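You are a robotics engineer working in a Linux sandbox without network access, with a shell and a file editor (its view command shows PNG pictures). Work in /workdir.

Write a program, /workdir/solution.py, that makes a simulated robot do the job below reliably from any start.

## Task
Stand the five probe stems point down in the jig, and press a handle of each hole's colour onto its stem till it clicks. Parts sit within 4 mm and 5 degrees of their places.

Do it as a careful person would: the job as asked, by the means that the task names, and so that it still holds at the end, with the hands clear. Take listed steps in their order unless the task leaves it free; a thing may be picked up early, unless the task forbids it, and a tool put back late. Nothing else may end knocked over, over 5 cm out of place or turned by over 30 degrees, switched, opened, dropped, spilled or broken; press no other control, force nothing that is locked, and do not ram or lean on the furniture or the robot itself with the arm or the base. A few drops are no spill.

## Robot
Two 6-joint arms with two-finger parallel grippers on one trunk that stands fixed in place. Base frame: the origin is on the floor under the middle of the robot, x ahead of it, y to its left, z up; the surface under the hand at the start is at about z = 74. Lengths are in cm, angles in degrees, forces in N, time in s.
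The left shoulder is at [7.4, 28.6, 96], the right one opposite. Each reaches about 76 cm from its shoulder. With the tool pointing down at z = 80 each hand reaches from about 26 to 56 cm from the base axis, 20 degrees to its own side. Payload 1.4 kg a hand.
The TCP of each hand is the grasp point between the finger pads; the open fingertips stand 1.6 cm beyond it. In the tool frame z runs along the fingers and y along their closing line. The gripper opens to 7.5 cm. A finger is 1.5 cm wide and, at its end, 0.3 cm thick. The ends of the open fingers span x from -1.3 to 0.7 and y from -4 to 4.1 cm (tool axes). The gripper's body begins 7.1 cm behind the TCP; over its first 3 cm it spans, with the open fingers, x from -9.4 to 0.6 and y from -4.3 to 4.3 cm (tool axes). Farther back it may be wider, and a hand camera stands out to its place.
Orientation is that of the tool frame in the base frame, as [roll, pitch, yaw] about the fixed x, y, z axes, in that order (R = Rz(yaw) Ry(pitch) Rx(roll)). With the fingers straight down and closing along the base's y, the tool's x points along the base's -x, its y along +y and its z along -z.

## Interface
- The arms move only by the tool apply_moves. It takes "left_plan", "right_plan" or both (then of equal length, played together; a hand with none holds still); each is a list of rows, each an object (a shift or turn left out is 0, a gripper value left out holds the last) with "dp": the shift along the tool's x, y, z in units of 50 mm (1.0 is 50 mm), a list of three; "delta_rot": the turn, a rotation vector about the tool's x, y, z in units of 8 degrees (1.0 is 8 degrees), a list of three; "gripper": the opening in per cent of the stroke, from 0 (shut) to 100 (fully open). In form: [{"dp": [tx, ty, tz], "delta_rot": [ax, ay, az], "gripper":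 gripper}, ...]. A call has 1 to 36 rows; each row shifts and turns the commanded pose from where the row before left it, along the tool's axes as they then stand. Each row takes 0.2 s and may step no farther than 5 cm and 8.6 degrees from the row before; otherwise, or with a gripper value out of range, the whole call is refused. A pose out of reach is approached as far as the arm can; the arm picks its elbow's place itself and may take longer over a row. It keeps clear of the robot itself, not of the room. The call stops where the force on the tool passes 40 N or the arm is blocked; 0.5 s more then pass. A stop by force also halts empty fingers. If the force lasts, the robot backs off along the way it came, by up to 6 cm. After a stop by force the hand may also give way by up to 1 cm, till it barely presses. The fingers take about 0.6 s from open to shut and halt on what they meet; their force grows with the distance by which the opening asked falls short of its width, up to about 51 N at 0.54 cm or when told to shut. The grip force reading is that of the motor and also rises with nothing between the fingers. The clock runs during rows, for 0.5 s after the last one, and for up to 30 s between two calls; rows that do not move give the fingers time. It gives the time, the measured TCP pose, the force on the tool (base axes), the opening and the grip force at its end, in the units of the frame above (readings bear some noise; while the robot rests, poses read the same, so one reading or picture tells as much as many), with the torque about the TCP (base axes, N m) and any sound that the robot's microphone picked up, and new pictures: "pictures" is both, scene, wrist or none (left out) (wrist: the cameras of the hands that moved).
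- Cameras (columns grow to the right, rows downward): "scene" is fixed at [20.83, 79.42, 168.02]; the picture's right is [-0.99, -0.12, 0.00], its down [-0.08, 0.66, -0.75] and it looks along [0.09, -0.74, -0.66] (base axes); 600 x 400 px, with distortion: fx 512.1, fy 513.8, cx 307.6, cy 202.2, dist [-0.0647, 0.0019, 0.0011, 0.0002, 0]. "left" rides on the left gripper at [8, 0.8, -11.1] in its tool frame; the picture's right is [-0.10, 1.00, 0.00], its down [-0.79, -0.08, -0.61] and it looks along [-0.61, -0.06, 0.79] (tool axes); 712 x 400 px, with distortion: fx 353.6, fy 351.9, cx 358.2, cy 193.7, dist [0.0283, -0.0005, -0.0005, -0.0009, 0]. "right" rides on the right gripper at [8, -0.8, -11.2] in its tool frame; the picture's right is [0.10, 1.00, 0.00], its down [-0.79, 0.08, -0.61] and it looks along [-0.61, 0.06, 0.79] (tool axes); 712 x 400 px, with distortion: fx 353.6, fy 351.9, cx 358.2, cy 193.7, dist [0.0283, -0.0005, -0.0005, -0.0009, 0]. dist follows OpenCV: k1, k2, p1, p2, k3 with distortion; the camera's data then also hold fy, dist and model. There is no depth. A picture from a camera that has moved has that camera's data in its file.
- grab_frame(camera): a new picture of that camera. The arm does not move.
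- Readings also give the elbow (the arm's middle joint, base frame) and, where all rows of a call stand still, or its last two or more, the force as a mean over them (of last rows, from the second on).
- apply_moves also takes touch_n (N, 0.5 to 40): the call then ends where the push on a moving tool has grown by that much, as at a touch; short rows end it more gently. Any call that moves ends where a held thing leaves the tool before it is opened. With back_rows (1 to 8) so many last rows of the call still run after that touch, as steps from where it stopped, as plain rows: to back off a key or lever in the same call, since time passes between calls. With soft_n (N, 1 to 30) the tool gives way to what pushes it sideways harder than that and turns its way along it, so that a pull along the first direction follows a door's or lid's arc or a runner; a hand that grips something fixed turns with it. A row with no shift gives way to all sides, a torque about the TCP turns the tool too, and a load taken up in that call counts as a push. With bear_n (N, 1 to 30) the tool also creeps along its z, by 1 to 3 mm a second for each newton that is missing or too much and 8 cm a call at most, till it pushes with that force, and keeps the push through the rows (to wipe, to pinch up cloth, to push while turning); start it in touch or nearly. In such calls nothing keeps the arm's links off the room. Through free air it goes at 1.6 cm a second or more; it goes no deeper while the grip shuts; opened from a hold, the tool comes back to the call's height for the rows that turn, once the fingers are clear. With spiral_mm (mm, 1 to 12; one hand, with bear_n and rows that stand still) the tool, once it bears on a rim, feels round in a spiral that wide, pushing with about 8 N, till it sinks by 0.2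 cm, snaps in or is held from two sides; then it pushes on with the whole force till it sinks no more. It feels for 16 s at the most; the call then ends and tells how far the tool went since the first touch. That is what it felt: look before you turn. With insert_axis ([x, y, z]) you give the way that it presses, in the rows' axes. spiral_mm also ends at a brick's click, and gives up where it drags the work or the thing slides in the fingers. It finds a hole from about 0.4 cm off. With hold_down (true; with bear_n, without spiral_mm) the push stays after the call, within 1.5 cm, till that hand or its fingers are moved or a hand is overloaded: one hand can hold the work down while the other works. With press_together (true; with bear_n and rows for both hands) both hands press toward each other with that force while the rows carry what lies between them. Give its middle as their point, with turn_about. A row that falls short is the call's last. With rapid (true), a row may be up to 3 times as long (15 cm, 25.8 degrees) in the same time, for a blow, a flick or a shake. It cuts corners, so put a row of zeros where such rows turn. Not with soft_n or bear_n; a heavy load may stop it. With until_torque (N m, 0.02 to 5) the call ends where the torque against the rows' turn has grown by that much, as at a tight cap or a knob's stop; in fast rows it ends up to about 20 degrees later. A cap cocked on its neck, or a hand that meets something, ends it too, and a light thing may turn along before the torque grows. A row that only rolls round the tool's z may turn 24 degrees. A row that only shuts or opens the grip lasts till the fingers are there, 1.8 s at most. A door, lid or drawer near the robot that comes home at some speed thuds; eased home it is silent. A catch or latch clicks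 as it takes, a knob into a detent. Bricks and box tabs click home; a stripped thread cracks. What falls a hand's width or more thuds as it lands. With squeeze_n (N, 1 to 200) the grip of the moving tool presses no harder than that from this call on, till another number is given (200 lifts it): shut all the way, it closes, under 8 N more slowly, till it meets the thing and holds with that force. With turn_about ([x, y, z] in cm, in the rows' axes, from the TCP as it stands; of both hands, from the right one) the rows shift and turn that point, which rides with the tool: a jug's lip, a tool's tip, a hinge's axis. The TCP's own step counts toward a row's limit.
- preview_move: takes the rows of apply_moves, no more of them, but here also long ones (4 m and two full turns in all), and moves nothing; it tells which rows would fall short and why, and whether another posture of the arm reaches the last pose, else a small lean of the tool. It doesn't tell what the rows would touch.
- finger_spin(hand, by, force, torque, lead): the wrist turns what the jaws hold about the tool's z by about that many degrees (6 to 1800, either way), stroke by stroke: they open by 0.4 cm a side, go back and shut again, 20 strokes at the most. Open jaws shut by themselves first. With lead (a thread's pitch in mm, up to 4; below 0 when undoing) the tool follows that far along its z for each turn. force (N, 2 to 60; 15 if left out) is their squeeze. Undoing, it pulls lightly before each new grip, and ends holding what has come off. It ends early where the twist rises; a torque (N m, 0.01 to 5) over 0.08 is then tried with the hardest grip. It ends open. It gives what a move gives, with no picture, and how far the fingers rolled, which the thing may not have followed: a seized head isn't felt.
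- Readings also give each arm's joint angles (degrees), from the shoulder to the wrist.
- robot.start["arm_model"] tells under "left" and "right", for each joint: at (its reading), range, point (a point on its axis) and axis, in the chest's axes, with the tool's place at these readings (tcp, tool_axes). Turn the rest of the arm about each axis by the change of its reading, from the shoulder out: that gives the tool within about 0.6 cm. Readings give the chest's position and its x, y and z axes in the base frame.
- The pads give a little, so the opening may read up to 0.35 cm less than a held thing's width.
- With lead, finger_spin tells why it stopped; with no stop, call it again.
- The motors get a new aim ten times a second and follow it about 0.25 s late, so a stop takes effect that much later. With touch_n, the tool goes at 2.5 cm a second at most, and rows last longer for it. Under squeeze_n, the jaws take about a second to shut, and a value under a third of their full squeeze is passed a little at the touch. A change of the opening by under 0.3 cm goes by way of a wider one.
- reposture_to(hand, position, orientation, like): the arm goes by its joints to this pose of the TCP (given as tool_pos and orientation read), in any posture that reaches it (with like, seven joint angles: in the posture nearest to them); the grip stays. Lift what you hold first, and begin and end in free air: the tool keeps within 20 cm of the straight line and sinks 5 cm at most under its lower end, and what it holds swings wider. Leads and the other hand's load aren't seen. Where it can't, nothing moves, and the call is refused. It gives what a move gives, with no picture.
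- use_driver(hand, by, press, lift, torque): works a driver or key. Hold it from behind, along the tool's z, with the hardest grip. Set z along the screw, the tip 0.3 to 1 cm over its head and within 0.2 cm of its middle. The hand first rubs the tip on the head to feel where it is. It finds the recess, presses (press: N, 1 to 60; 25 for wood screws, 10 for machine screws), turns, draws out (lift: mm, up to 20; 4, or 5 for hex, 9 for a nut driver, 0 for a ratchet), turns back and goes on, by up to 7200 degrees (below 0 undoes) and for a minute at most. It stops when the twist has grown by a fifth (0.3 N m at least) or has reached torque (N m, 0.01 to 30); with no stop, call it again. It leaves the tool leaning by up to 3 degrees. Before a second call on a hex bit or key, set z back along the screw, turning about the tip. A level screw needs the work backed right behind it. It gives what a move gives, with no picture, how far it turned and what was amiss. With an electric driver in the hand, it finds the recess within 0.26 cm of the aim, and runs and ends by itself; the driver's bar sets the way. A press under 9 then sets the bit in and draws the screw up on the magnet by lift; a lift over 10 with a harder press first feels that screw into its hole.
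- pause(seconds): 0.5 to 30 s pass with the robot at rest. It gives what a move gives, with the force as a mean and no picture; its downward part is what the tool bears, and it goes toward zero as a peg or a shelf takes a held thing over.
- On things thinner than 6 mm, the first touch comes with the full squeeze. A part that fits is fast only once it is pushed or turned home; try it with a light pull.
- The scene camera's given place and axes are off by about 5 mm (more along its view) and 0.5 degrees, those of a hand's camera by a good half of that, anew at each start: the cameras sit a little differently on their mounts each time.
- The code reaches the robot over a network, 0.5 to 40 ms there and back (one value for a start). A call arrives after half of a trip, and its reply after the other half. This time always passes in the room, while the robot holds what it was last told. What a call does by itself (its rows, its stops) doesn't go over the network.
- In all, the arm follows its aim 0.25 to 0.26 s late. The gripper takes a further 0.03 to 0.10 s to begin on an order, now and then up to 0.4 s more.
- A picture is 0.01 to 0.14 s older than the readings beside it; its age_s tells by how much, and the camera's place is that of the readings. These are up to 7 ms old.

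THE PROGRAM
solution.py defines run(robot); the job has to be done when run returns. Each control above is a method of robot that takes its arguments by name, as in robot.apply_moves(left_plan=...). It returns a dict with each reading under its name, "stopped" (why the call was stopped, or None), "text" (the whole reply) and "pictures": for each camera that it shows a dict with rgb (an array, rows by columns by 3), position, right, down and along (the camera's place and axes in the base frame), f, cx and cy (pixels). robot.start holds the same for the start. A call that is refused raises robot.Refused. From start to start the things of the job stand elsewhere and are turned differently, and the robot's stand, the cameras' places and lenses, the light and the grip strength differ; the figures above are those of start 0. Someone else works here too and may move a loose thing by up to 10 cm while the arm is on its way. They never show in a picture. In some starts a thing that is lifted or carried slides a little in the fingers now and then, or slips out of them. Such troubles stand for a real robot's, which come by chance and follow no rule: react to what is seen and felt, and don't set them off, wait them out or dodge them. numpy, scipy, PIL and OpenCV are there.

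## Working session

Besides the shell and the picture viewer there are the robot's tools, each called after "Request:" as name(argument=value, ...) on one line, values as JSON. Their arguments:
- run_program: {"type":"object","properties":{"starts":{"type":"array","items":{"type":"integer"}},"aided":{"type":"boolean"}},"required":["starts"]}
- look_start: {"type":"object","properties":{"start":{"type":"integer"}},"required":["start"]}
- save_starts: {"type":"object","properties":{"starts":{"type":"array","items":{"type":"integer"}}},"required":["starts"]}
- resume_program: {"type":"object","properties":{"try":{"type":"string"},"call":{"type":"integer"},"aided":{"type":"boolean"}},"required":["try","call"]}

Start 0 reads:
t: 0.0
left_tool_pos: [26.99, 3.86, 97.83]
left_orientation: [-179.8, 0.4, 179.3]
left_ft_force: [-0.6, -0.6, 0.0]
left_ft_torque: [0.02, 0.0, 0.01]
left_finger_gap: 7.51
left_grasp_force: 0.1
left_joint angles: [46.0, 20.1, 0.0, 81.1, 78.4, 90.2, 45.3]
left_elbow: [13.69, 22.02, 120.77]
right_tool_pos: [29.33, -26.41, 101.71]
right_orientation: [179.5, -0.1, -179.8]
right_ft_force: [0.3, -0.4, -0.4]
right_ft_torque: [-0.01, 0.0, -0.02]
right_finger_gap: 7.51
right_grasp_force: 0.0
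right_joint angles: [7.2, 2.2, 0.0, 94.0, 83.9, 89.5, 6.9]
right_elbow: [8.99, -29.59, 122.4]
chest position: [-0.01, 0.01, 95.99]
chest axes: [[1.0, -0.0004, 0.0], [0.0004, 1.0, 0.0], [0.0, 0.0, 1.0]]
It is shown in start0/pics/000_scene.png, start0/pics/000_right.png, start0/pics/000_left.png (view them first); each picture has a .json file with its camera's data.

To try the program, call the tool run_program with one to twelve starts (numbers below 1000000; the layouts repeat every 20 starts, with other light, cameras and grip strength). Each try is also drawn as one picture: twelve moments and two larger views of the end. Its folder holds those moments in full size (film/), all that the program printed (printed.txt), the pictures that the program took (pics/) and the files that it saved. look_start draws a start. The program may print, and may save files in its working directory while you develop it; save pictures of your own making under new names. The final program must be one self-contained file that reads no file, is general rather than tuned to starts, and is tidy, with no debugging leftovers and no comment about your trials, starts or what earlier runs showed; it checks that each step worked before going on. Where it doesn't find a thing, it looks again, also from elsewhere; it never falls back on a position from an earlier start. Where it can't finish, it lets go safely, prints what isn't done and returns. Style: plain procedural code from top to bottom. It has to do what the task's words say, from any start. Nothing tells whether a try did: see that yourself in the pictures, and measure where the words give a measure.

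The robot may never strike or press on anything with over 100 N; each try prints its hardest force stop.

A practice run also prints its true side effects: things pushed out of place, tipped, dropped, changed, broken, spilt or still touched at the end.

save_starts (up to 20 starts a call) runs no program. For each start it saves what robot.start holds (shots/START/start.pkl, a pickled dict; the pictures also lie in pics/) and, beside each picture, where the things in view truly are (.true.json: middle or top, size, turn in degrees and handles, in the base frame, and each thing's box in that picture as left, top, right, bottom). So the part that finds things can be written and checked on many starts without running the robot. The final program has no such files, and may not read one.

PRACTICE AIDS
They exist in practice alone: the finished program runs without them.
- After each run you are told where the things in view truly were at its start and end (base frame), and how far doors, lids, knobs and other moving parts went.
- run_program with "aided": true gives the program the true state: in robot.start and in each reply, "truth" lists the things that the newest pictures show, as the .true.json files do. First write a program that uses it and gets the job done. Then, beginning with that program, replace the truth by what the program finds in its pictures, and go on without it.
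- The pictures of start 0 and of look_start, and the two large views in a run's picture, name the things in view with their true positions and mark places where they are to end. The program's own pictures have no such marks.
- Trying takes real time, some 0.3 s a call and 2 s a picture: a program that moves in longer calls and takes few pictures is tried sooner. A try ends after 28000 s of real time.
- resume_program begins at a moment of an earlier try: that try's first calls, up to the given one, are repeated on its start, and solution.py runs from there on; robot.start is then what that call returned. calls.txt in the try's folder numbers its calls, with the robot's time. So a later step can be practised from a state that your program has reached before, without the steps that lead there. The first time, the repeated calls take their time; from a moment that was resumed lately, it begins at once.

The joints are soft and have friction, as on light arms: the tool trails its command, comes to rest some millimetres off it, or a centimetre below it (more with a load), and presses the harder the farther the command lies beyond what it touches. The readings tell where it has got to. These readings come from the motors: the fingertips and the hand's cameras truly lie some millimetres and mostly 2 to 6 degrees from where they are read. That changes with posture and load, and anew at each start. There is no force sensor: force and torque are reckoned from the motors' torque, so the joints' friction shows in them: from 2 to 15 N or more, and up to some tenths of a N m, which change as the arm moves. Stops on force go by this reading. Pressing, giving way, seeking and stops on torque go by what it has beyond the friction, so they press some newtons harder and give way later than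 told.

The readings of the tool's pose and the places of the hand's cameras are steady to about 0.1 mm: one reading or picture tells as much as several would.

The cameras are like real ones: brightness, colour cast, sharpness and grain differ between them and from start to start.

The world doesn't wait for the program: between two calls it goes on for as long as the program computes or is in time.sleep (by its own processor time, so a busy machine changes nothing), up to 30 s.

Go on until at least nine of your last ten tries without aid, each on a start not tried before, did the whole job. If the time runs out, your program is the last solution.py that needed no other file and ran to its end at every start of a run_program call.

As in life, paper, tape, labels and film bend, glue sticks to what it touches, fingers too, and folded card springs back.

```bash
cd /workdir; ls -laR . | head -50; cat start0/pics/*.json; nproc; free -g; python3 -c "import cv2, scipy, numpy; print(cv2.__version__, scipy.__version__, numpy.__version__)"; pip list 2>/dev/null
```

```text
.:
total 16
drwxr-xr-x  4 agent agent 4096 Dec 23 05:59 .
drwxr-xr-x 22 root  root  4096 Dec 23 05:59 ..
drwxr-xr-x  2 agent agent 4096 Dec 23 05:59 pics
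drwxr-xr-x  3 agent agent 4096 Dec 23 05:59 start0

./pics:
total 8
drwxr-xr-x 2 agent agent 4096 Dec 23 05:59 .
drwxr-xr-x 4 agent agent 4096 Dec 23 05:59 ..

./start0:
total 12
drwxr-xr-x 3 agent agent 4096 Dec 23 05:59 .
drwxr-xr-x 4 agent agent 4096 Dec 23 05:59 ..
drwxr-xr-x 2 agent agent 4096 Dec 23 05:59 pics

./start0/pics:
total 1256
drwxr-xr-x 2 agent agent   4096 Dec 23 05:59 .
drwxr-xr-x 3 agent agent   4096 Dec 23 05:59 ..
-rw-r--r-- 1 agent agent    275 Jan  1  1970 000_left.json
-rw-r--r-- 1 agent agent 470180 Jan  1  1970 000_left.png
-rw-r--r-- 1 agent agent    276 Jan  1  1970 000_right.json
-rw-r--r-- 1 agent agent 436697 Jan  1  1970 000_right.png
-rw-r--r-- 1 agent agent    274 Jan  1  1970 000_scene.json
-rw-r--r-- 1 agent agent 354143 Jan  1  1970 000_scene.png
{"position": [18.89, 4.82, 108.91], "right": [0.1101, 0.9939, -0.0039], "down": [0.7824, -0.0843, 0.6171], "along": [0.613, -0.071, -0.7869], "f": 353.6, "cx": 358.2, "cy": 193.7, "fy": 351.9, "dist": [0.0283, -0.0005, -0.0005, -0.0009, 0], "model": "radial", "age_s": 0.036}{"position": [21.37, -27.27, 112.92], "right": [-0.1016, 0.9948, 0.0072], "down": [0.7884, 0.0762, 0.6105], "along": [0.6068, 0.0677, -0.792], "f": 353.6, "cx": 358.2, "cy": 193.7, "fy": 351.9, "dist": [0.0283, -0.0005, -0.0005, -0.0009, 0], "model": "radial", "age_s": 0.046}{"position": [20.83, 79.42, 168.02], "right": [-0.9922, -0.125, 0.0], "down": [-0.0831, 0.6594, -0.7472], "along": [0.0934, -0.7413, -0.6646], "f": 512.1, "cx": 307.6, "cy": 202.2, "fy": 513.8, "dist": [-0.0647, 0.0019, 0.0011, 0.0002, 0], "model": "radial", "age_s": 0.037}2
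               total        used        free      shared  buff/cache   available
Mem:               3           0           3           0           0           3
Swap:              0           0           0
4.12.0 1.16.1 2.3.5
```

View /workdir/start0/pics/000_scene.png

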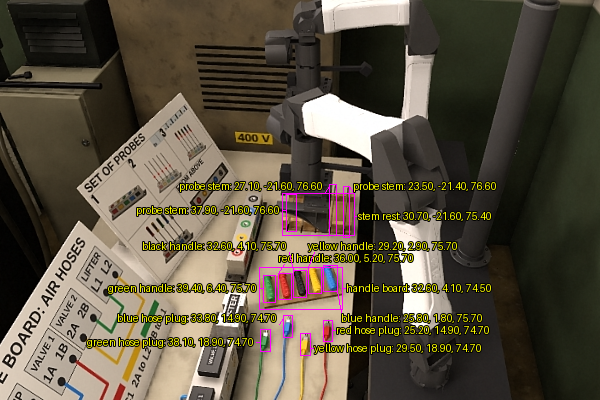

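View /workdir/start0/pics/000_right.png

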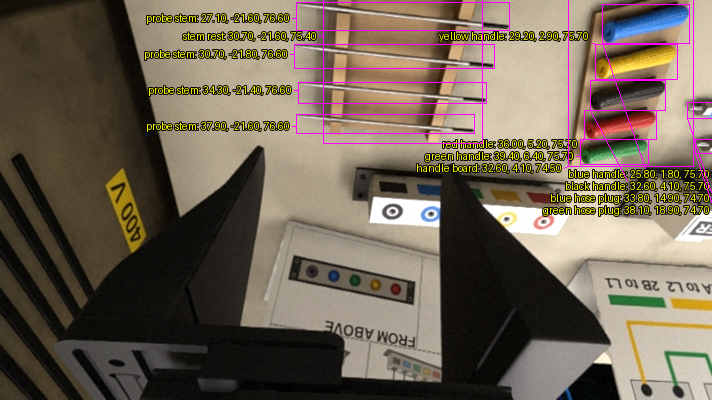

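View /workdir/start0/pics/000_left.png

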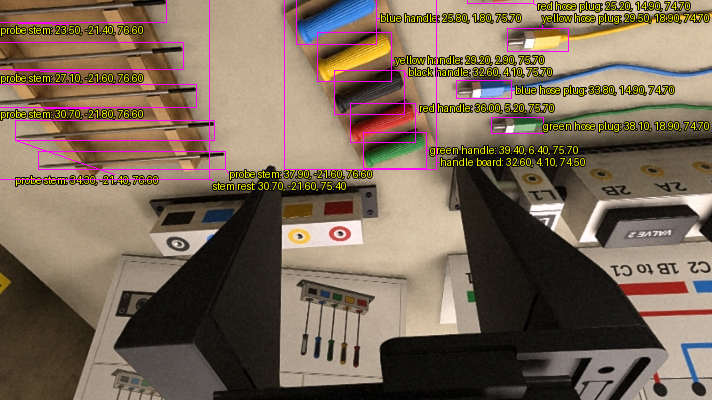

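Request:
save_starts(starts=[0,1,2,3,4,5,6,7,8,9,10,11,12,13,14,15,16,17,18,19])

```text
shots/0: start.pkl, pics/000_scene.true.json, pics/000_right.true.json, pics/000_left.true.json
shots/1: start.pkl, pics/000_scene.true.json, pics/000_right.true.json, pics/000_left.true.json
shots/2: start.pkl, pics/000_scene.true.json, pics/000_right.true.json, pics/000_left.true.json
shots/3: start.pkl, pics/000_scene.true.json, pics/000_right.true.json, pics/000_left.true.json
shots/4: start.pkl, pics/000_scene.true.json, pics/000_right.true.json, pics/000_left.true.json
shots/5: start.pkl, pics/000_scene.true.json, pics/000_right.true.json, pics/000_left.true.json
shots/6: start.pkl, pics/000_scene.true.json, pics/000_right.true.json, pics/000_left.true.json
shots/7: start.pkl, pics/000_scene.true.json, pics/000_right.true.json, pics/000_left.true.json
shots/8: start.pkl, pics/000_scene.true.json, pics/000_right.true.json, pics/000_left.true.json
shots/9: start.pkl, pics/000_scene.true.json, pics/000_right.true.json, pics/000_left.true.json
shots/10: start.pkl, pics/000_scene.true.json, pics/000_right.true.json, pics/000_left.true.json
shots/11: start.pkl, pics/000_scene.true.json, pics/000_right.true.json, pics/000_left.true.json
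shots/12: start.pkl, pics/000_scene.true.json, pics/000_right.true.json, pics/000_left.true.json
shots/13: start.pkl, pics/000_scene.true.json, pics/000_right.true.json, pics/000_left.true.json
shots/14: start.pkl, pics/000_scene.true.json, pics/000_right.true.json, pics/000_left.true.json
shots/15: start.pkl, pics/000_scene.true.json, pics/000_right.true.json, pics/000_left.true.json
shots/16: start.pkl, pics/000_scene.true.json, pics/000_right.true.json, pics/000_left.true.json
shots/17: start.pkl, pics/000_scene.true.json, pics/000_right.true.json, pics/000_left.true.json
shots/18: start.pkl, pics/000_scene.true.json, pics/000_right.true.json, pics/000_left.true.json
shots/19: start.pkl, pics/000_scene.true.json, pics/000_right.true.json, pics/000_left.true.json
```

```bash
cd /workdir; ls shots/0 shots/0/pics; cat shots/0/pics/000_scene.true.json; echo; cat shots/0/pics/000_right.true.json; echo; python3 -c "
import pickle
d=pickle.load(open('shots/0/start.pkl','rb'))
for k,v in d.items():
    if k=='pictures':
        for c,p in v.items(): print(c,{a:(b if a!='rgb' else b.shape) for a,b in p.items()})
    else: print(k,repr(v))
"
```

```text
shots/0:
pics
start.pkl

shots/0/pics:
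000_left.json
000_left.png
000_left.true.json
000_right.json
000_right.png
000_right.true.json
000_scene.json
000_scene.png
000_scene.true.json
{"time_s": 0.0, "things": [{"name": "probe stem", "centre": [23.5, -21.4, 76.6], "size": [0.4, 0.4, 19.9], "yaw": 90.0, "tilt": 90, "foot_top_z": [76.4, 76.8], "box": [343, 186, 349, 237]}, {"name": "probe stem", "centre": [27.1, -21.6, 76.6], "size": [0.4, 0.4, 19.9], "yaw": 90.0, "tilt": 90, "foot_top_z": [76.4, 76.8], "box": [329, 184, 336, 235]}, {"name": "probe stem", "centre": [30.7, -21.8, 76.6], "size": [0.4, 0.4, 19.9], "yaw": 90.0, "tilt": 90, "foot_top_z": [76.4, 76.8]}, {"name": "probe stem", "centre": [34.3, -21.4, 76.6], "size": [0.4, 0.4, 19.9], "yaw": 90.0, "tilt": 90, "foot_top_z": [76.4, 76.8]}, {"name": "probe stem", "centre": [37.9, -21.6, 76.6], "size": [0.4, 0.4, 19.9], "yaw": 90.0, "tilt": 90, "foot_top_z": [76.4, 76.8], "box": [286, 194, 296, 231]}, {"name": "red handle", "centre": [36.0, 5.2, 75.7], "size": [1.8, 1.8, 6.6], "yaw": 102.0, "tilt": 90, "foot_top_z": [74.8, 76.6], "box": [278, 273, 291, 299]}, {"name": "yellow handle", "centre": [29.2, 2.9, 75.7], "size": [1.8, 1.8, 6.6], "yaw": 102.0, "tilt": 90, "foot_top_z": [74.8, 76.6], "box": [308, 267, 321, 293]}, {"name": "green handle", "centre": [39.4, 6.4, 75.7], "size": [1.8, 1.8, 6.6], "yaw": 102.0, "tilt": 90, "foot_top_z": [74.8, 76.6], "box": [263, 275, 275, 302]}, {"name": "blue handle", "centre": [25.8, 1.8, 75.7], "size": [1.8, 1.8, 6.6], "yaw": 102.0, "tilt": 90, "foot_top_z": [74.8, 76.6], "box": [323, 265, 337, 291]}, {"name": "black handle", "centre": [32.6, 4.1, 75.7], "size": [1.8, 1.8, 6.6], "yaw": 102.0, "tilt": 90, "foot_top_z": [74.8, 76.6], "box": [293, 270, 306, 297]}, {"name": "handle board", "centre": [32.6, 4.1, 74.5], "size":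 [8.4, 18.0, 1.1], "yaw": -71.0, "tilt": 0, "foot_top_z": [74.0, 75.1], "box": [259, 267, 342, 309]}, {"name": "red hose plug", "centre": [25.2, 14.9, 74.7], "size": [1.5, 1.7, 4.3], "yaw": 90.0, "tilt": 90, "foot_top_z": [74.0, 75.5], "box": [323, 320, 332, 341]}, {"name": "blue hose plug", "centre": [33.8, 14.9, 74.7], "size": [1.5, 1.7, 4.3], "yaw": 90.0, "tilt": 90, "foot_top_z": [74.0, 75.5], "box": [283, 315, 292, 337]}, {"name": "stem rest", "centre": [30.7, -21.6, 75.4], "size": [14.0, 18.0, 2.8], "yaw": -90.0, "tilt": 0, "foot_top_z": [74.0, 76.7], "box": [282, 193, 354, 235]}, {"name": "yellow hose plug", "centre": [29.5, 18.9, 74.7], "size": [1.5, 1.7, 4.3], "yaw": 90.0, "tilt": 90, "foot_top_z": [74.0, 75.5], "box": [300, 333, 310, 355]}, {"name": "green hose plug", "centre": [38.1, 18.9, 74.7], "size": [1.5, 1.7, 4.3], "yaw": 90.0, "tilt": 90, "foot_top_z": [74.0, 75.5], "box": [260, 329, 270, 351]}]}
{"time_s": 0.0, "things": [{"name": "probe stem", "centre": [23.5, -21.4, 76.6], "size": [0.4, 0.4, 19.9], "yaw": 90.0, "tilt": 90, "foot_top_z": [76.4, 76.8]}, {"name": "probe stem", "centre": [27.1, -21.6, 76.6], "size": [0.4, 0.4, 19.9], "yaw": 90.0, "tilt": 90, "foot_top_z": [76.4, 76.8], "box": [296, 2, 509, 30]}, {"name": "probe stem", "centre": [30.7, -21.8, 76.6], "size": [0.4, 0.4, 19.9], "yaw": 90.0, "tilt": 90, "foot_top_z": [76.4, 76.8], "box": [294, 44, 494, 68]}, {"name": "probe stem", "centre": [34.3, -21.4, 76.6], "size": [0.4, 0.4, 19.9], "yaw": 90.0, "tilt": 90, "foot_top_z": [76.4, 76.8], "box": [298, 82, 486, 103]}, {"name": "probe stem", "centre": [37.9, -21.6, 76.6], "size": [0.4, 0.4, 19.9], "yaw": 90.0, "tilt": 90, "foot_top_z": [76.4, 76.8], "box": [296, 114, 474, 133]}, {"name": "red handle", "centre": [36.0, 5.2, 75.7], "size": [1.8,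 1.8, 6.6], "yaw": 102.0, "tilt": 90, "foot_top_z": [74.8, 76.6], "box": [584, 110, 656, 139]}, {"name": "yellow handle", "centre": [29.2, 2.9, 75.7], "size": [1.8, 1.8, 6.6], "yaw": 102.0, "tilt": 90, "foot_top_z": [74.8, 76.6], "box": [595, 44, 677, 79]}, {"name": "green handle", "centre": [39.4, 6.4, 75.7], "size": [1.8, 1.8, 6.6], "yaw": 102.0, "tilt": 90, "foot_top_z": [74.8, 76.6], "box": [580, 139, 648, 164]}, {"name": "blue handle", "centre": [25.8, 1.8, 75.7], "size": [1.8, 1.8, 6.6], "yaw": 102.0, "tilt": 90, "foot_top_z": [74.8, 76.6], "box": [602, 4, 689, 43]}, {"name": "black handle", "centre": [32.6, 4.1, 75.7], "size": [1.8, 1.8, 6.6], "yaw": 102.0, "tilt": 90, "foot_top_z": [74.8, 76.6], "box": [590, 80, 665, 110]}, {"name": "handle board", "centre": [32.6, 4.1, 74.5], "size": [8.4, 18.0, 1.1], "yaw": -71.0, "tilt": 0, "foot_top_z": [74.0, 75.1], "box": [568, -12, 693, 166]}, {"name": "red hose plug", "centre": [25.2, 14.9, 74.7], "size": [1.5, 1.7, 4.3], "yaw": 90.0, "tilt": 90, "foot_top_z": [74.0, 75.5]}, {"name": "blue hose plug", "centre": [33.8, 14.9, 74.7], "size": [1.5, 1.7, 4.3], "yaw": 90.0, "tilt": 90, "foot_top_z": [74.0, 75.5], "box": [687, 102, 735, 118]}, {"name": "stem rest", "centre": [30.7, -21.6, 75.4], "size": [14.0, 18.0, 2.8], "yaw": -90.0, "tilt": 0, "foot_top_z": [74.0, 76.7], "box": [323, -15, 482, 143]}, {"name": "yellow hose plug", "centre": [29.5, 18.9, 74.7], "size": [1.5, 1.7, 4.3], "yaw": 90.0, "tilt": 90, "foot_top_z": [74.0, 75.5]}, {"name": "green hose plug", "centre": [38.1, 18.9, 74.7], "size": [1.5, 1.7, 4.3], "yaw": 90.0, "tilt": 90, "foot_top_z": [74.0, 75.5], "box": [695, 139, 740, 153]}]}
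stopped None
text 't: 0.0\nleft_tool_pos: [26.99, 3.86, 97.83]\nleft_orientation: [-179.8, 0.4, 179.3]\nleft_ft_force: [-0.6, -0.6, 0.0]\nleft_ft_torque: [0.02, 0.0, 0.01]\nleft_finger_gap: 7.51\nleft_grasp_force: 0.1\nleft_joint angles: [46.0, 20.1, 0.0, 81.1, 78.4, 90.2, 45.3]\nleft_elbow: [13.69, 22.02, 120.77]\nright_tool_pos: [29.33, -26.41, 101.71]\nright_orientation: [179.5, -0.1, -179.8]\nright_ft_force: [0.3, -0.4, -0.4]\nright_ft_torque: [-0.01, 0.0, -0.02]\nright_finger_gap: 7.51\nright_grasp_force: 0.0\nright_joint angles: [7.2, 2.2, 0.0, 94.0, 83.9, 89.5, 6.9]\nright_elbow: [8.99, -29.59, 122.4]\nchest position: [-0.01, 0.01, 95.99]\nchest axes: [[1.0, -0.0004, 0.0], [0.0004, 1.0, 0.0], [0.0, 0.0, 1.0]]'
t 0.0
left_tool_pos [26.99, 3.86, 97.83]
left_orientation [-179.8, 0.4, 179.3]
left_ft_force [-0.6, -0.6, 0.0]
left_ft_torque [0.02, 0.0, 0.01]
left_finger_gap 7.51
left_grasp_force 0.1
left_joint angles [46.0, 20.1, 0.0, 81.1, 78.4, 90.2, 45.3]
left_elbow [13.69, 22.02, 120.77]
right_tool_pos [29.33, -26.41, 101.71]
right_orientation [179.5, -0.1, -179.8]
right_ft_force [0.3, -0.4, -0.4]
right_ft_torque [-0.01, 0.0, -0.02]
right_finger_gap 7.51
right_grasp_force 0.0
right_joint angles [7.2, 2.2, 0.0, 94.0, 83.9, 89.5, 6.9]
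right_elbow [8.99, -29.59, 122.4]
chest position [-0.01, 0.01, 95.99]
chest axes [[1.0, -0.0004, 0.0], [0.0004, 1.0, 0.0], [0.0, 0.0, 1.0]]
scene {'position': array([ 20.83,  79.42, 168.02]), 'right': array([-0.9922, -0.125 ,  0.    ]), 'down': array([-0.0831,  0.6594, -0.7472]), 'along': array([ 0.0934, -0.7413, -0.6646]), 'f': 512.1, 'cx': 307.6, 'cy': 202.2, 'fy': 513.8, 'dist': array([-0.0647,  0.0019,  0.0011,  0.0002,  0.    ]), 'model': 'radial', 'age_s': 0.037, 'rgb': (400, 600, 3)}
right {'position': array([ 21.37, -27.27, 112.92]), 'right': array([-0.1016,  0.9948,  0.0072]), 'down': array([0.7884, 0.0762, 0.6105]), 'along': array([ 0.6068,  0.0677, -0.792 ]), 'f': 353.6, 'cx': 358.2, 'cy': 193.7, 'fy': 351.9, 'dist': array([ 0.0283, -0.0005, -0.0005, -0.0009,  0.    ]), 'model': 'radial', 'age_s': 0.046, 'rgb': (400, 712, 3)}
left {'position': array([ 18.89,   4.82, 108.91]), 'right': array([ 0.1101,  0.9939, -0.0039]), 'down': array([ 0.7824, -0.0843,  0.6171]), 'along': array([ 0.613 , -0.071 , -0.7869]), 'f': 353.6, 'cx': 358.2, 'cy': 193.7, 'fy': 351.9, 'dist': array([ 0.0283, -0.0005, -0.0005, -0.0009,  0.    ]), 'model': 'radial', 'age_s': 0.036, 'rgb': (400, 712, 3)}
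arm_model {'left': {'at': [45.95, 20.13, 0.0, 81.12, 78.35, 90.16, 45.25], 'range': [[-148.0, 173.0], [-88.0, 118.0], [0.0, 0.0], [2.0, 175.0], [-88.0, 88.0], [2.0, 178.0], [-118.0, 118.0]], 'point': [[6.0, 30.0, -4.09], [7.39, 28.56, 0.0], [7.39, 28.56, 0.0], [13.7, 22.03, 24.79], [31.22, 3.92, 25.9], [34.01, 1.04, 18.52], [31.29, 3.87, 14.97]], 'axis': [[0.0, 0.0, -1.0], [0.7188, 0.6952, 0.0], [0.0, 0.0, 0.0], [0.7188, 0.6952, 0.0], [0.7188, 0.6952, 0.0], [0.6952, -0.7188, 0.007], [-0.0068, 0.0031, 1.0]], 'slides': [False, False, False, False, False, False, False], 'tcp': [26.98, 3.88, 1.84], 'tool_axes': [[-0.9999, 0.0122, -0.0069], [0.0122, 0.9999, -0.003], [0.0068, -0.0031, -1.0]]}, 'right': {'at': [7.16, 2.15, 0.0, 93.99, 83.87, 89.53, 6.89], 'range': [[-148.0, 173.0], [-88.0, 118.0], [0.0, 0.0], [2.0, 175.0], [-88.0, 88.0], [2.0, 178.0], [-118.0, 118.0]], 'point': [[6.0, -30.0, -4.09], [7.98, -29.75, 0.0], [7.98, -29.75, 0.0], [8.97, -29.62, 26.38], [33.78, -26.51, 29.72], [37.69, -26.02, 22.32], [33.77, -26.48, 18.79]], 'axis': [[0.0, 0.0, 1.0], [-0.1247, 0.9922, 0.0], [0.0, 0.0, 0.0], [-0.1247, 0.9922, 0.0], [-0.1247, 0.9922, 0.0], [-0.9922, -0.1247, 0.0003], [-0.0014, 0.0081, -1.0]], 'slides': [False, False, False, False, False, False, False], 'tcp': [29.35, -26.4, 5.7], 'tool_axes': [[-1.0, -0.0048, 0.0013], [-0.0048, 1.0, 0.0081], [-0.0014, 0.0081, -1.0]]}}
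```

Request:
look_start(start=1)

```text
t: 0.0
left_tool_pos: [27.18, 2.69, 97.76]
left_orientation: [179.8, 0.7, 179.0]
left_ft_force: [-1.1, 0.3, -0.5]
left_ft_torque: [-0.01, -0.01, 0.0]
left_finger_gap: 7.49
left_grasp_force: 0.1
left_joint angles: [47.2, 22.6, 0.0, 77.7, 79.3, 90.7, 46.3]
left_elbow: [14.31, 21.1, 120.4]
right_tool_pos: [29.09, -26.57, 97.59]
right_orientation: [179.4, 0.0, -180.0]
right_ft_force: [0.1, 0.6, 0.5]
right_ft_torque: [0.04, -0.04, 0.01]
right_finger_gap: 7.49
right_grasp_force: 0.1
right_joint angles: [6.7, 1.0, 0.0, 104.5, 74.4, 89.4, 6.7]
right_elbow: [8.5, -29.71, 122.38]
chest position: [-0.02, -0.01, 96.02]
chest axes: [[1.0, -0.0004, 0.0], [0.0004, 1.0, 0.0], [0.0, 0.0, 1.0]]
pictures: runs/002_start1/pics/000_scene.png, runs/002_start1/pics/000_right.png, runs/002_start1/pics/000_left.png
```

```bash
cd /workdir; mkdir -p v; python3 -c "
import pickle, cv2, numpy as np
for cam in ['scene','left','right']:
  for b in range(0,20,6):
    ims=[]
    for s in range(b,min(b+6,20)):
        d=pickle.load(open(f'shots/{s}/start.pkl','rb'))
        im=d['pictures'][cam]['rgb'][:,:,::-1].copy()
        cv2.putText(im,str(s),(10,30),0,1,(0,255,255),2)
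        ims.append(im)
    while len(ims)<6: ims.append(np.zeros_like(ims[0]))
    cv2.imwrite(f'v/{cam}_{b}.png',np.vstack([np.hstack(ims[i:i+2]) for i in (0,2,4)]))
import json
for s in range(20):
    names={}
    for cam in ['scene','left','right']:
        for t in json.load(open(f'shots/{s}/pics/000_{cam}.true.json'))['things']:
            names[(t['name'],tuple(t['centre']))]=t
    print('start',s)
    print('   ', '; '.join(f\"{t['name']} {t['centre']} {t['yaw']:.0f} {t['size']}\" for t in names.values() if 'hose' not in t['name'] and t['name'] in('stem rest','handle board') or not any(k in t['name'] for k in ('handle','stem','hose'))))
    print('   ', [ (t['name'][:3],t['yaw'],t['size'][2]) for t in names.values() if t['name'].endswith('handle') or t['name']=='probe stem'])
"
```

```text
start 0
    handle board [32.6, 4.1, 74.5] -71 [8.4, 18.0, 1.1]; stem rest [30.7, -21.6, 75.4] -90 [14.0, 18.0, 2.8]
    [('pro', 90.0, 19.9), ('pro', 90.0, 19.9), ('pro', 90.0, 19.9), ('pro', 90.0, 19.9), ('pro', 90.0, 19.9), ('red', 102.0, 6.6), ('yel', 102.0, 6.6), ('gre', 102.0, 6.6), ('blu', 102.0, 6.6), ('bla', 102.0, 6.6)]
start 1
    stem rest [34.8, -24.7, 75.4] -73 [14.0, 18.0, 2.8]; handle board [33.2, 4.7, 74.5] -98 [8.4, 18.0, 1.1]
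    [('pro', 107.0, 19.9), ('pro', 107.0, 19.9), ('pro', 107.0, 19.9), ('pro', 107.0, 19.9), ('pro', 107.0, 19.9), ('red', 76.0, 6.6), ('yel', 76.0, 6.6), ('gre', 76.0, 6.6), ('blu', 76.0, 6.6), ('bla', 76.0, 6.6)]
start 2
    stem rest [36.1, -20.0, 75.4] -88 [14.0, 18.0, 2.8]; handle board [37.3, -1.9, 74.5] -94 [8.4, 18.0, 1.1]
    [('pro', 92.0, 19.9), ('pro', 92.0, 19.9), ('pro', 92.0, 19.9), ('pro', 92.0, 19.9), ('pro', 92.0, 19.9), ('red', 80.0, 6.6), ('yel', 80.0, 6.6), ('gre', 80.0, 6.6), ('blu', 80.0, 6.6), ('bla', 80.0, 6.6)]
start 3
    stem rest [37.4, -18.1, 75.4] -81 [14.0, 18.0, 2.8]; handle board [36.7, 3.1, 74.5] -82 [8.4, 18.0, 1.1]
    [('pro', 99.0, 19.9), ('pro', 99.0, 19.9), ('pro', 99.0, 19.9), ('pro', 99.0, 19.9), ('pro', 99.0, 19.9), ('red', 91.0, 6.6), ('yel', 91.0, 6.6), ('gre', 91.0, 6.6), ('blu', 91.0, 6.6), ('bla', 91.0, 6.6)]
start 4
    stem rest [38.0, -17.7, 75.4] -97 [14.0, 18.0, 2.8]; handle board [38.4, 8.9, 74.5] -93 [8.4, 18.0, 1.1]
    [('pro', 83.0, 19.9), ('pro', 83.0, 19.9), ('pro', 83.0, 19.9), ('pro', 83.0, 19.9), ('pro', 83.0, 19.9), ('red', 81.0, 6.6), ('yel', 81.0, 6.6), ('gre', 81.0, 6.6), ('blu', 81.0, 6.6), ('bla', 81.0, 6.6)]
start 5
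    handle board [33.2, 8.2, 74.5] -96 [8.4, 18.0, 1.1]; stem rest [33.0, -11.5, 75.4] -94 [14.0, 18.0, 2.8]
    [('pro', 86.0, 19.9), ('pro', 86.0, 19.9), ('pro', 86.0, 19.9), ('pro', 86.0, 19.9), ('pro', 86.0, 19.9), ('red', 78.0, 6.6), ('yel', 78.0, 6.6), ('gre', 78.0, 6.6), ('blu', 78.0, 6.6), ('bla', 78.0, 6.6)]
start 6
    stem rest [37.2, -19.1, 75.4] -88 [14.0, 18.0, 2.8]; handle board [36.6, 0.4, 74.5] -79 [8.4, 18.0, 1.1]
    [('pro', 92.0, 19.9), ('pro', 92.0, 19.9), ('pro', 92.0, 19.9), ('pro', 92.0, 19.9), ('pro', 92.0, 19.9), ('red', 95.0, 6.6), ('yel', 95.0, 6.6), ('gre', 95.0, 6.6), ('blu', 95.0, 6.6), ('bla', 95.0, 6.6)]
start 7
    stem rest [37.2, -21.7, 75.4] -81 [14.0, 18.0, 2.8]; handle board [38.3, -0.1, 74.5] -108 [8.4, 18.0, 1.1]
    [('pro', 99.0, 19.9), ('pro', 99.0, 19.9), ('pro', 99.0, 19.9), ('pro', 99.0, 19.9), ('pro', 99.0, 19.9), ('red', 65.0, 6.6), ('yel', 65.0, 6.6), ('gre', 65.0, 6.6), ('blu', 65.0, 6.6), ('bla', 65.0, 6.6)]
start 8
    handle board [37.0, 20.2, 74.5] -92 [8.4, 18.0, 1.1]; stem rest [38.5, -1.2, 75.4] -90 [14.0, 18.0, 2.8]
    [('pro', 90.0, 19.9), ('pro', 90.0, 19.9), ('pro', 90.0, 19.9), ('pro', 90.0, 19.9), ('pro', 90.0, 19.9), ('red', 81.0, 6.6), ('yel', 81.0, 6.6), ('gre', 81.0, 6.6), ('blu', 81.0, 6.6), ('bla', 81.0, 6.6)]
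start 9
    handle board [38.6, 7.0, 74.5] -109 [8.4, 18.0, 1.1]; stem rest [38.0, -14.8, 75.4] -85 [14.0, 18.0, 2.8]
    [('pro', 95.0, 19.9), ('pro', 95.0, 19.9), ('pro', 95.0, 19.9), ('pro', 95.0, 19.9), ('pro', 95.0, 19.9), ('red', 65.0, 6.6), ('yel', 65.0, 6.6), ('gre', 65.0, 6.6), ('blu', 65.0, 6.6), ('bla', 65.0, 6.6)]
start 10
    stem rest [37.9, -24.8, 75.4] -84 [14.0, 18.0, 2.8]; handle board [37.5, -3.0, 74.5] -96 [8.4, 18.0, 1.1]
    [('pro', 96.0, 19.9), ('pro', 96.0, 19.9), ('pro', 96.0, 19.9), ('pro', 96.0, 19.9), ('pro', 96.0, 19.9), ('red', 78.0, 6.6), ('yel', 78.0, 6.6), ('gre', 78.0, 6.6), ('blu', 78.0, 6.6), ('bla', 78.0, 6.6)]
start 11
    handle board [38.8, 14.4, 74.5] -91 [8.4, 18.0, 1.1]
    [('pro', 118.0, 19.9), ('pro', 118.0, 19.9), ('pro', 118.0, 19.9), ('pro', 118.0, 19.9), ('pro', 118.0, 19.9), ('red', 83.0, 6.6), ('yel', 83.0, 6.6), ('gre', 83.0, 6.6), ('blu', 83.0, 6.6), ('bla', 83.0, 6.6)]
start 12
    stem rest [32.2, -13.5, 75.4] -78 [14.0, 18.0, 2.8]; handle board [32.4, 7.6, 74.5] -111 [8.4, 18.0, 1.1]
    [('pro', 102.0, 19.9), ('pro', 102.0, 19.9), ('pro', 102.0, 19.9), ('pro', 102.0, 19.9), ('pro', 102.0, 19.9), ('red', 63.0, 6.6), ('yel', 63.0, 6.6), ('gre', 63.0, 6.6), ('blu', 63.0, 6.6), ('bla', 63.0, 6.6)]
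start 13
    handle board [37.2, 11.6, 74.5] -104 [8.4, 18.0, 1.1]; stem rest [38.2, -12.4, 75.4] -94 [14.0, 18.0, 2.8]
    [('pro', 86.0, 19.9), ('pro', 86.0, 19.9), ('pro', 86.0, 19.9), ('pro', 86.0, 19.9), ('pro', 86.0, 19.9), ('red', 70.0, 6.6), ('yel', 70.0, 6.6), ('gre', 70.0, 6.6), ('blu', 70.0, 6.6), ('bla', 70.0, 6.6)]
start 14
    handle board [31.8, 10.0, 74.5] -89 [8.4, 18.0, 1.1]; stem rest [33.7, -17.2, 75.4] -61 [14.0, 18.0, 2.8]
    [('pro', 119.0, 19.9), ('pro', 119.0, 19.9), ('pro', 119.0, 19.9), ('pro', 119.0, 19.9), ('pro', 119.0, 19.9), ('red', 85.0, 6.6), ('yel', 85.0, 6.6), ('gre', 85.0, 6.6), ('blu', 85.0, 6.6), ('bla', 85.0, 6.6)]
start 15
    stem rest [31.9, -18.6, 75.4] -91 [14.0, 18.0, 2.8]; handle board [33.3, 7.3, 74.5] -58 [8.4, 18.0, 1.1]
    [('pro', 89.0, 19.9), ('pro', 89.0, 19.9), ('pro', 89.0, 19.9), ('pro', 89.0, 19.9), ('pro', 89.0, 19.9), ('red', 116.0, 6.6), ('yel', 116.0, 6.6), ('gre', 116.0, 6.6), ('blu', 116.0, 6.6), ('bla', 116.0, 6.6)]
start 16
    handle board [38.5, 6.5, 74.5] -106 [8.4, 18.0, 1.1]; stem rest [38.4, -12.4, 75.4] -90 [14.0, 18.0, 2.8]
    [('pro', 90.0, 19.9), ('pro', 90.0, 19.9), ('pro', 90.0, 19.9), ('pro', 90.0, 19.9), ('pro', 90.0, 19.9), ('red', 68.0, 6.6), ('yel', 68.0, 6.6), ('gre', 68.0, 6.6), ('blu', 68.0, 6.6), ('bla', 68.0, 6.6)]
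start 17
    stem rest [40.0, -30.6, 75.4] -68 [14.0, 18.0, 2.8]
    [('pro', 112.0, 19.9), ('pro', 112.0, 19.9), ('pro', 112.0, 19.9), ('pro', 112.0, 19.9), ('pro', 112.0, 19.9), ('red', 80.0, 6.6), ('yel', 80.0, 6.6), ('gre', 80.0, 6.6), ('blu', 80.0, 6.6), ('bla', 80.0, 6.6)]
start 18
    stem rest [39.9, -7.1, 75.4] -90 [14.0, 18.0, 2.8]; handle board [38.5, 13.5, 74.5] -76 [8.4, 18.0, 1.1]
    [('pro', 90.0, 19.9), ('pro', 90.0, 19.9), ('pro', 90.0, 19.9), ('pro', 90.0, 19.9), ('pro', 90.0, 19.9), ('red', 98.0, 6.6), ('yel', 98.0, 6.6), ('gre', 98.0, 6.6), ('blu', 98.0, 6.6), ('bla', 98.0, 6.6)]
start 19
    handle board [37.4, -4.3, 74.5] -83 [8.4, 18.0, 1.1]; stem rest [39.3, -29.9, 75.4] -76 [14.0, 18.0, 2.8]
    [('pro', 104.0, 19.9), ('pro', 104.0, 19.9), ('pro', 104.0, 19.9), ('pro', 104.0, 19.9), ('pro', 104.0, 19.9), ('red', 90.0, 6.6), ('yel', 90.0, 6.6), ('gre', 90.0, 6.6), ('blu', 90.0, 6.6), ('bla', 90.0, 6.6)]
```

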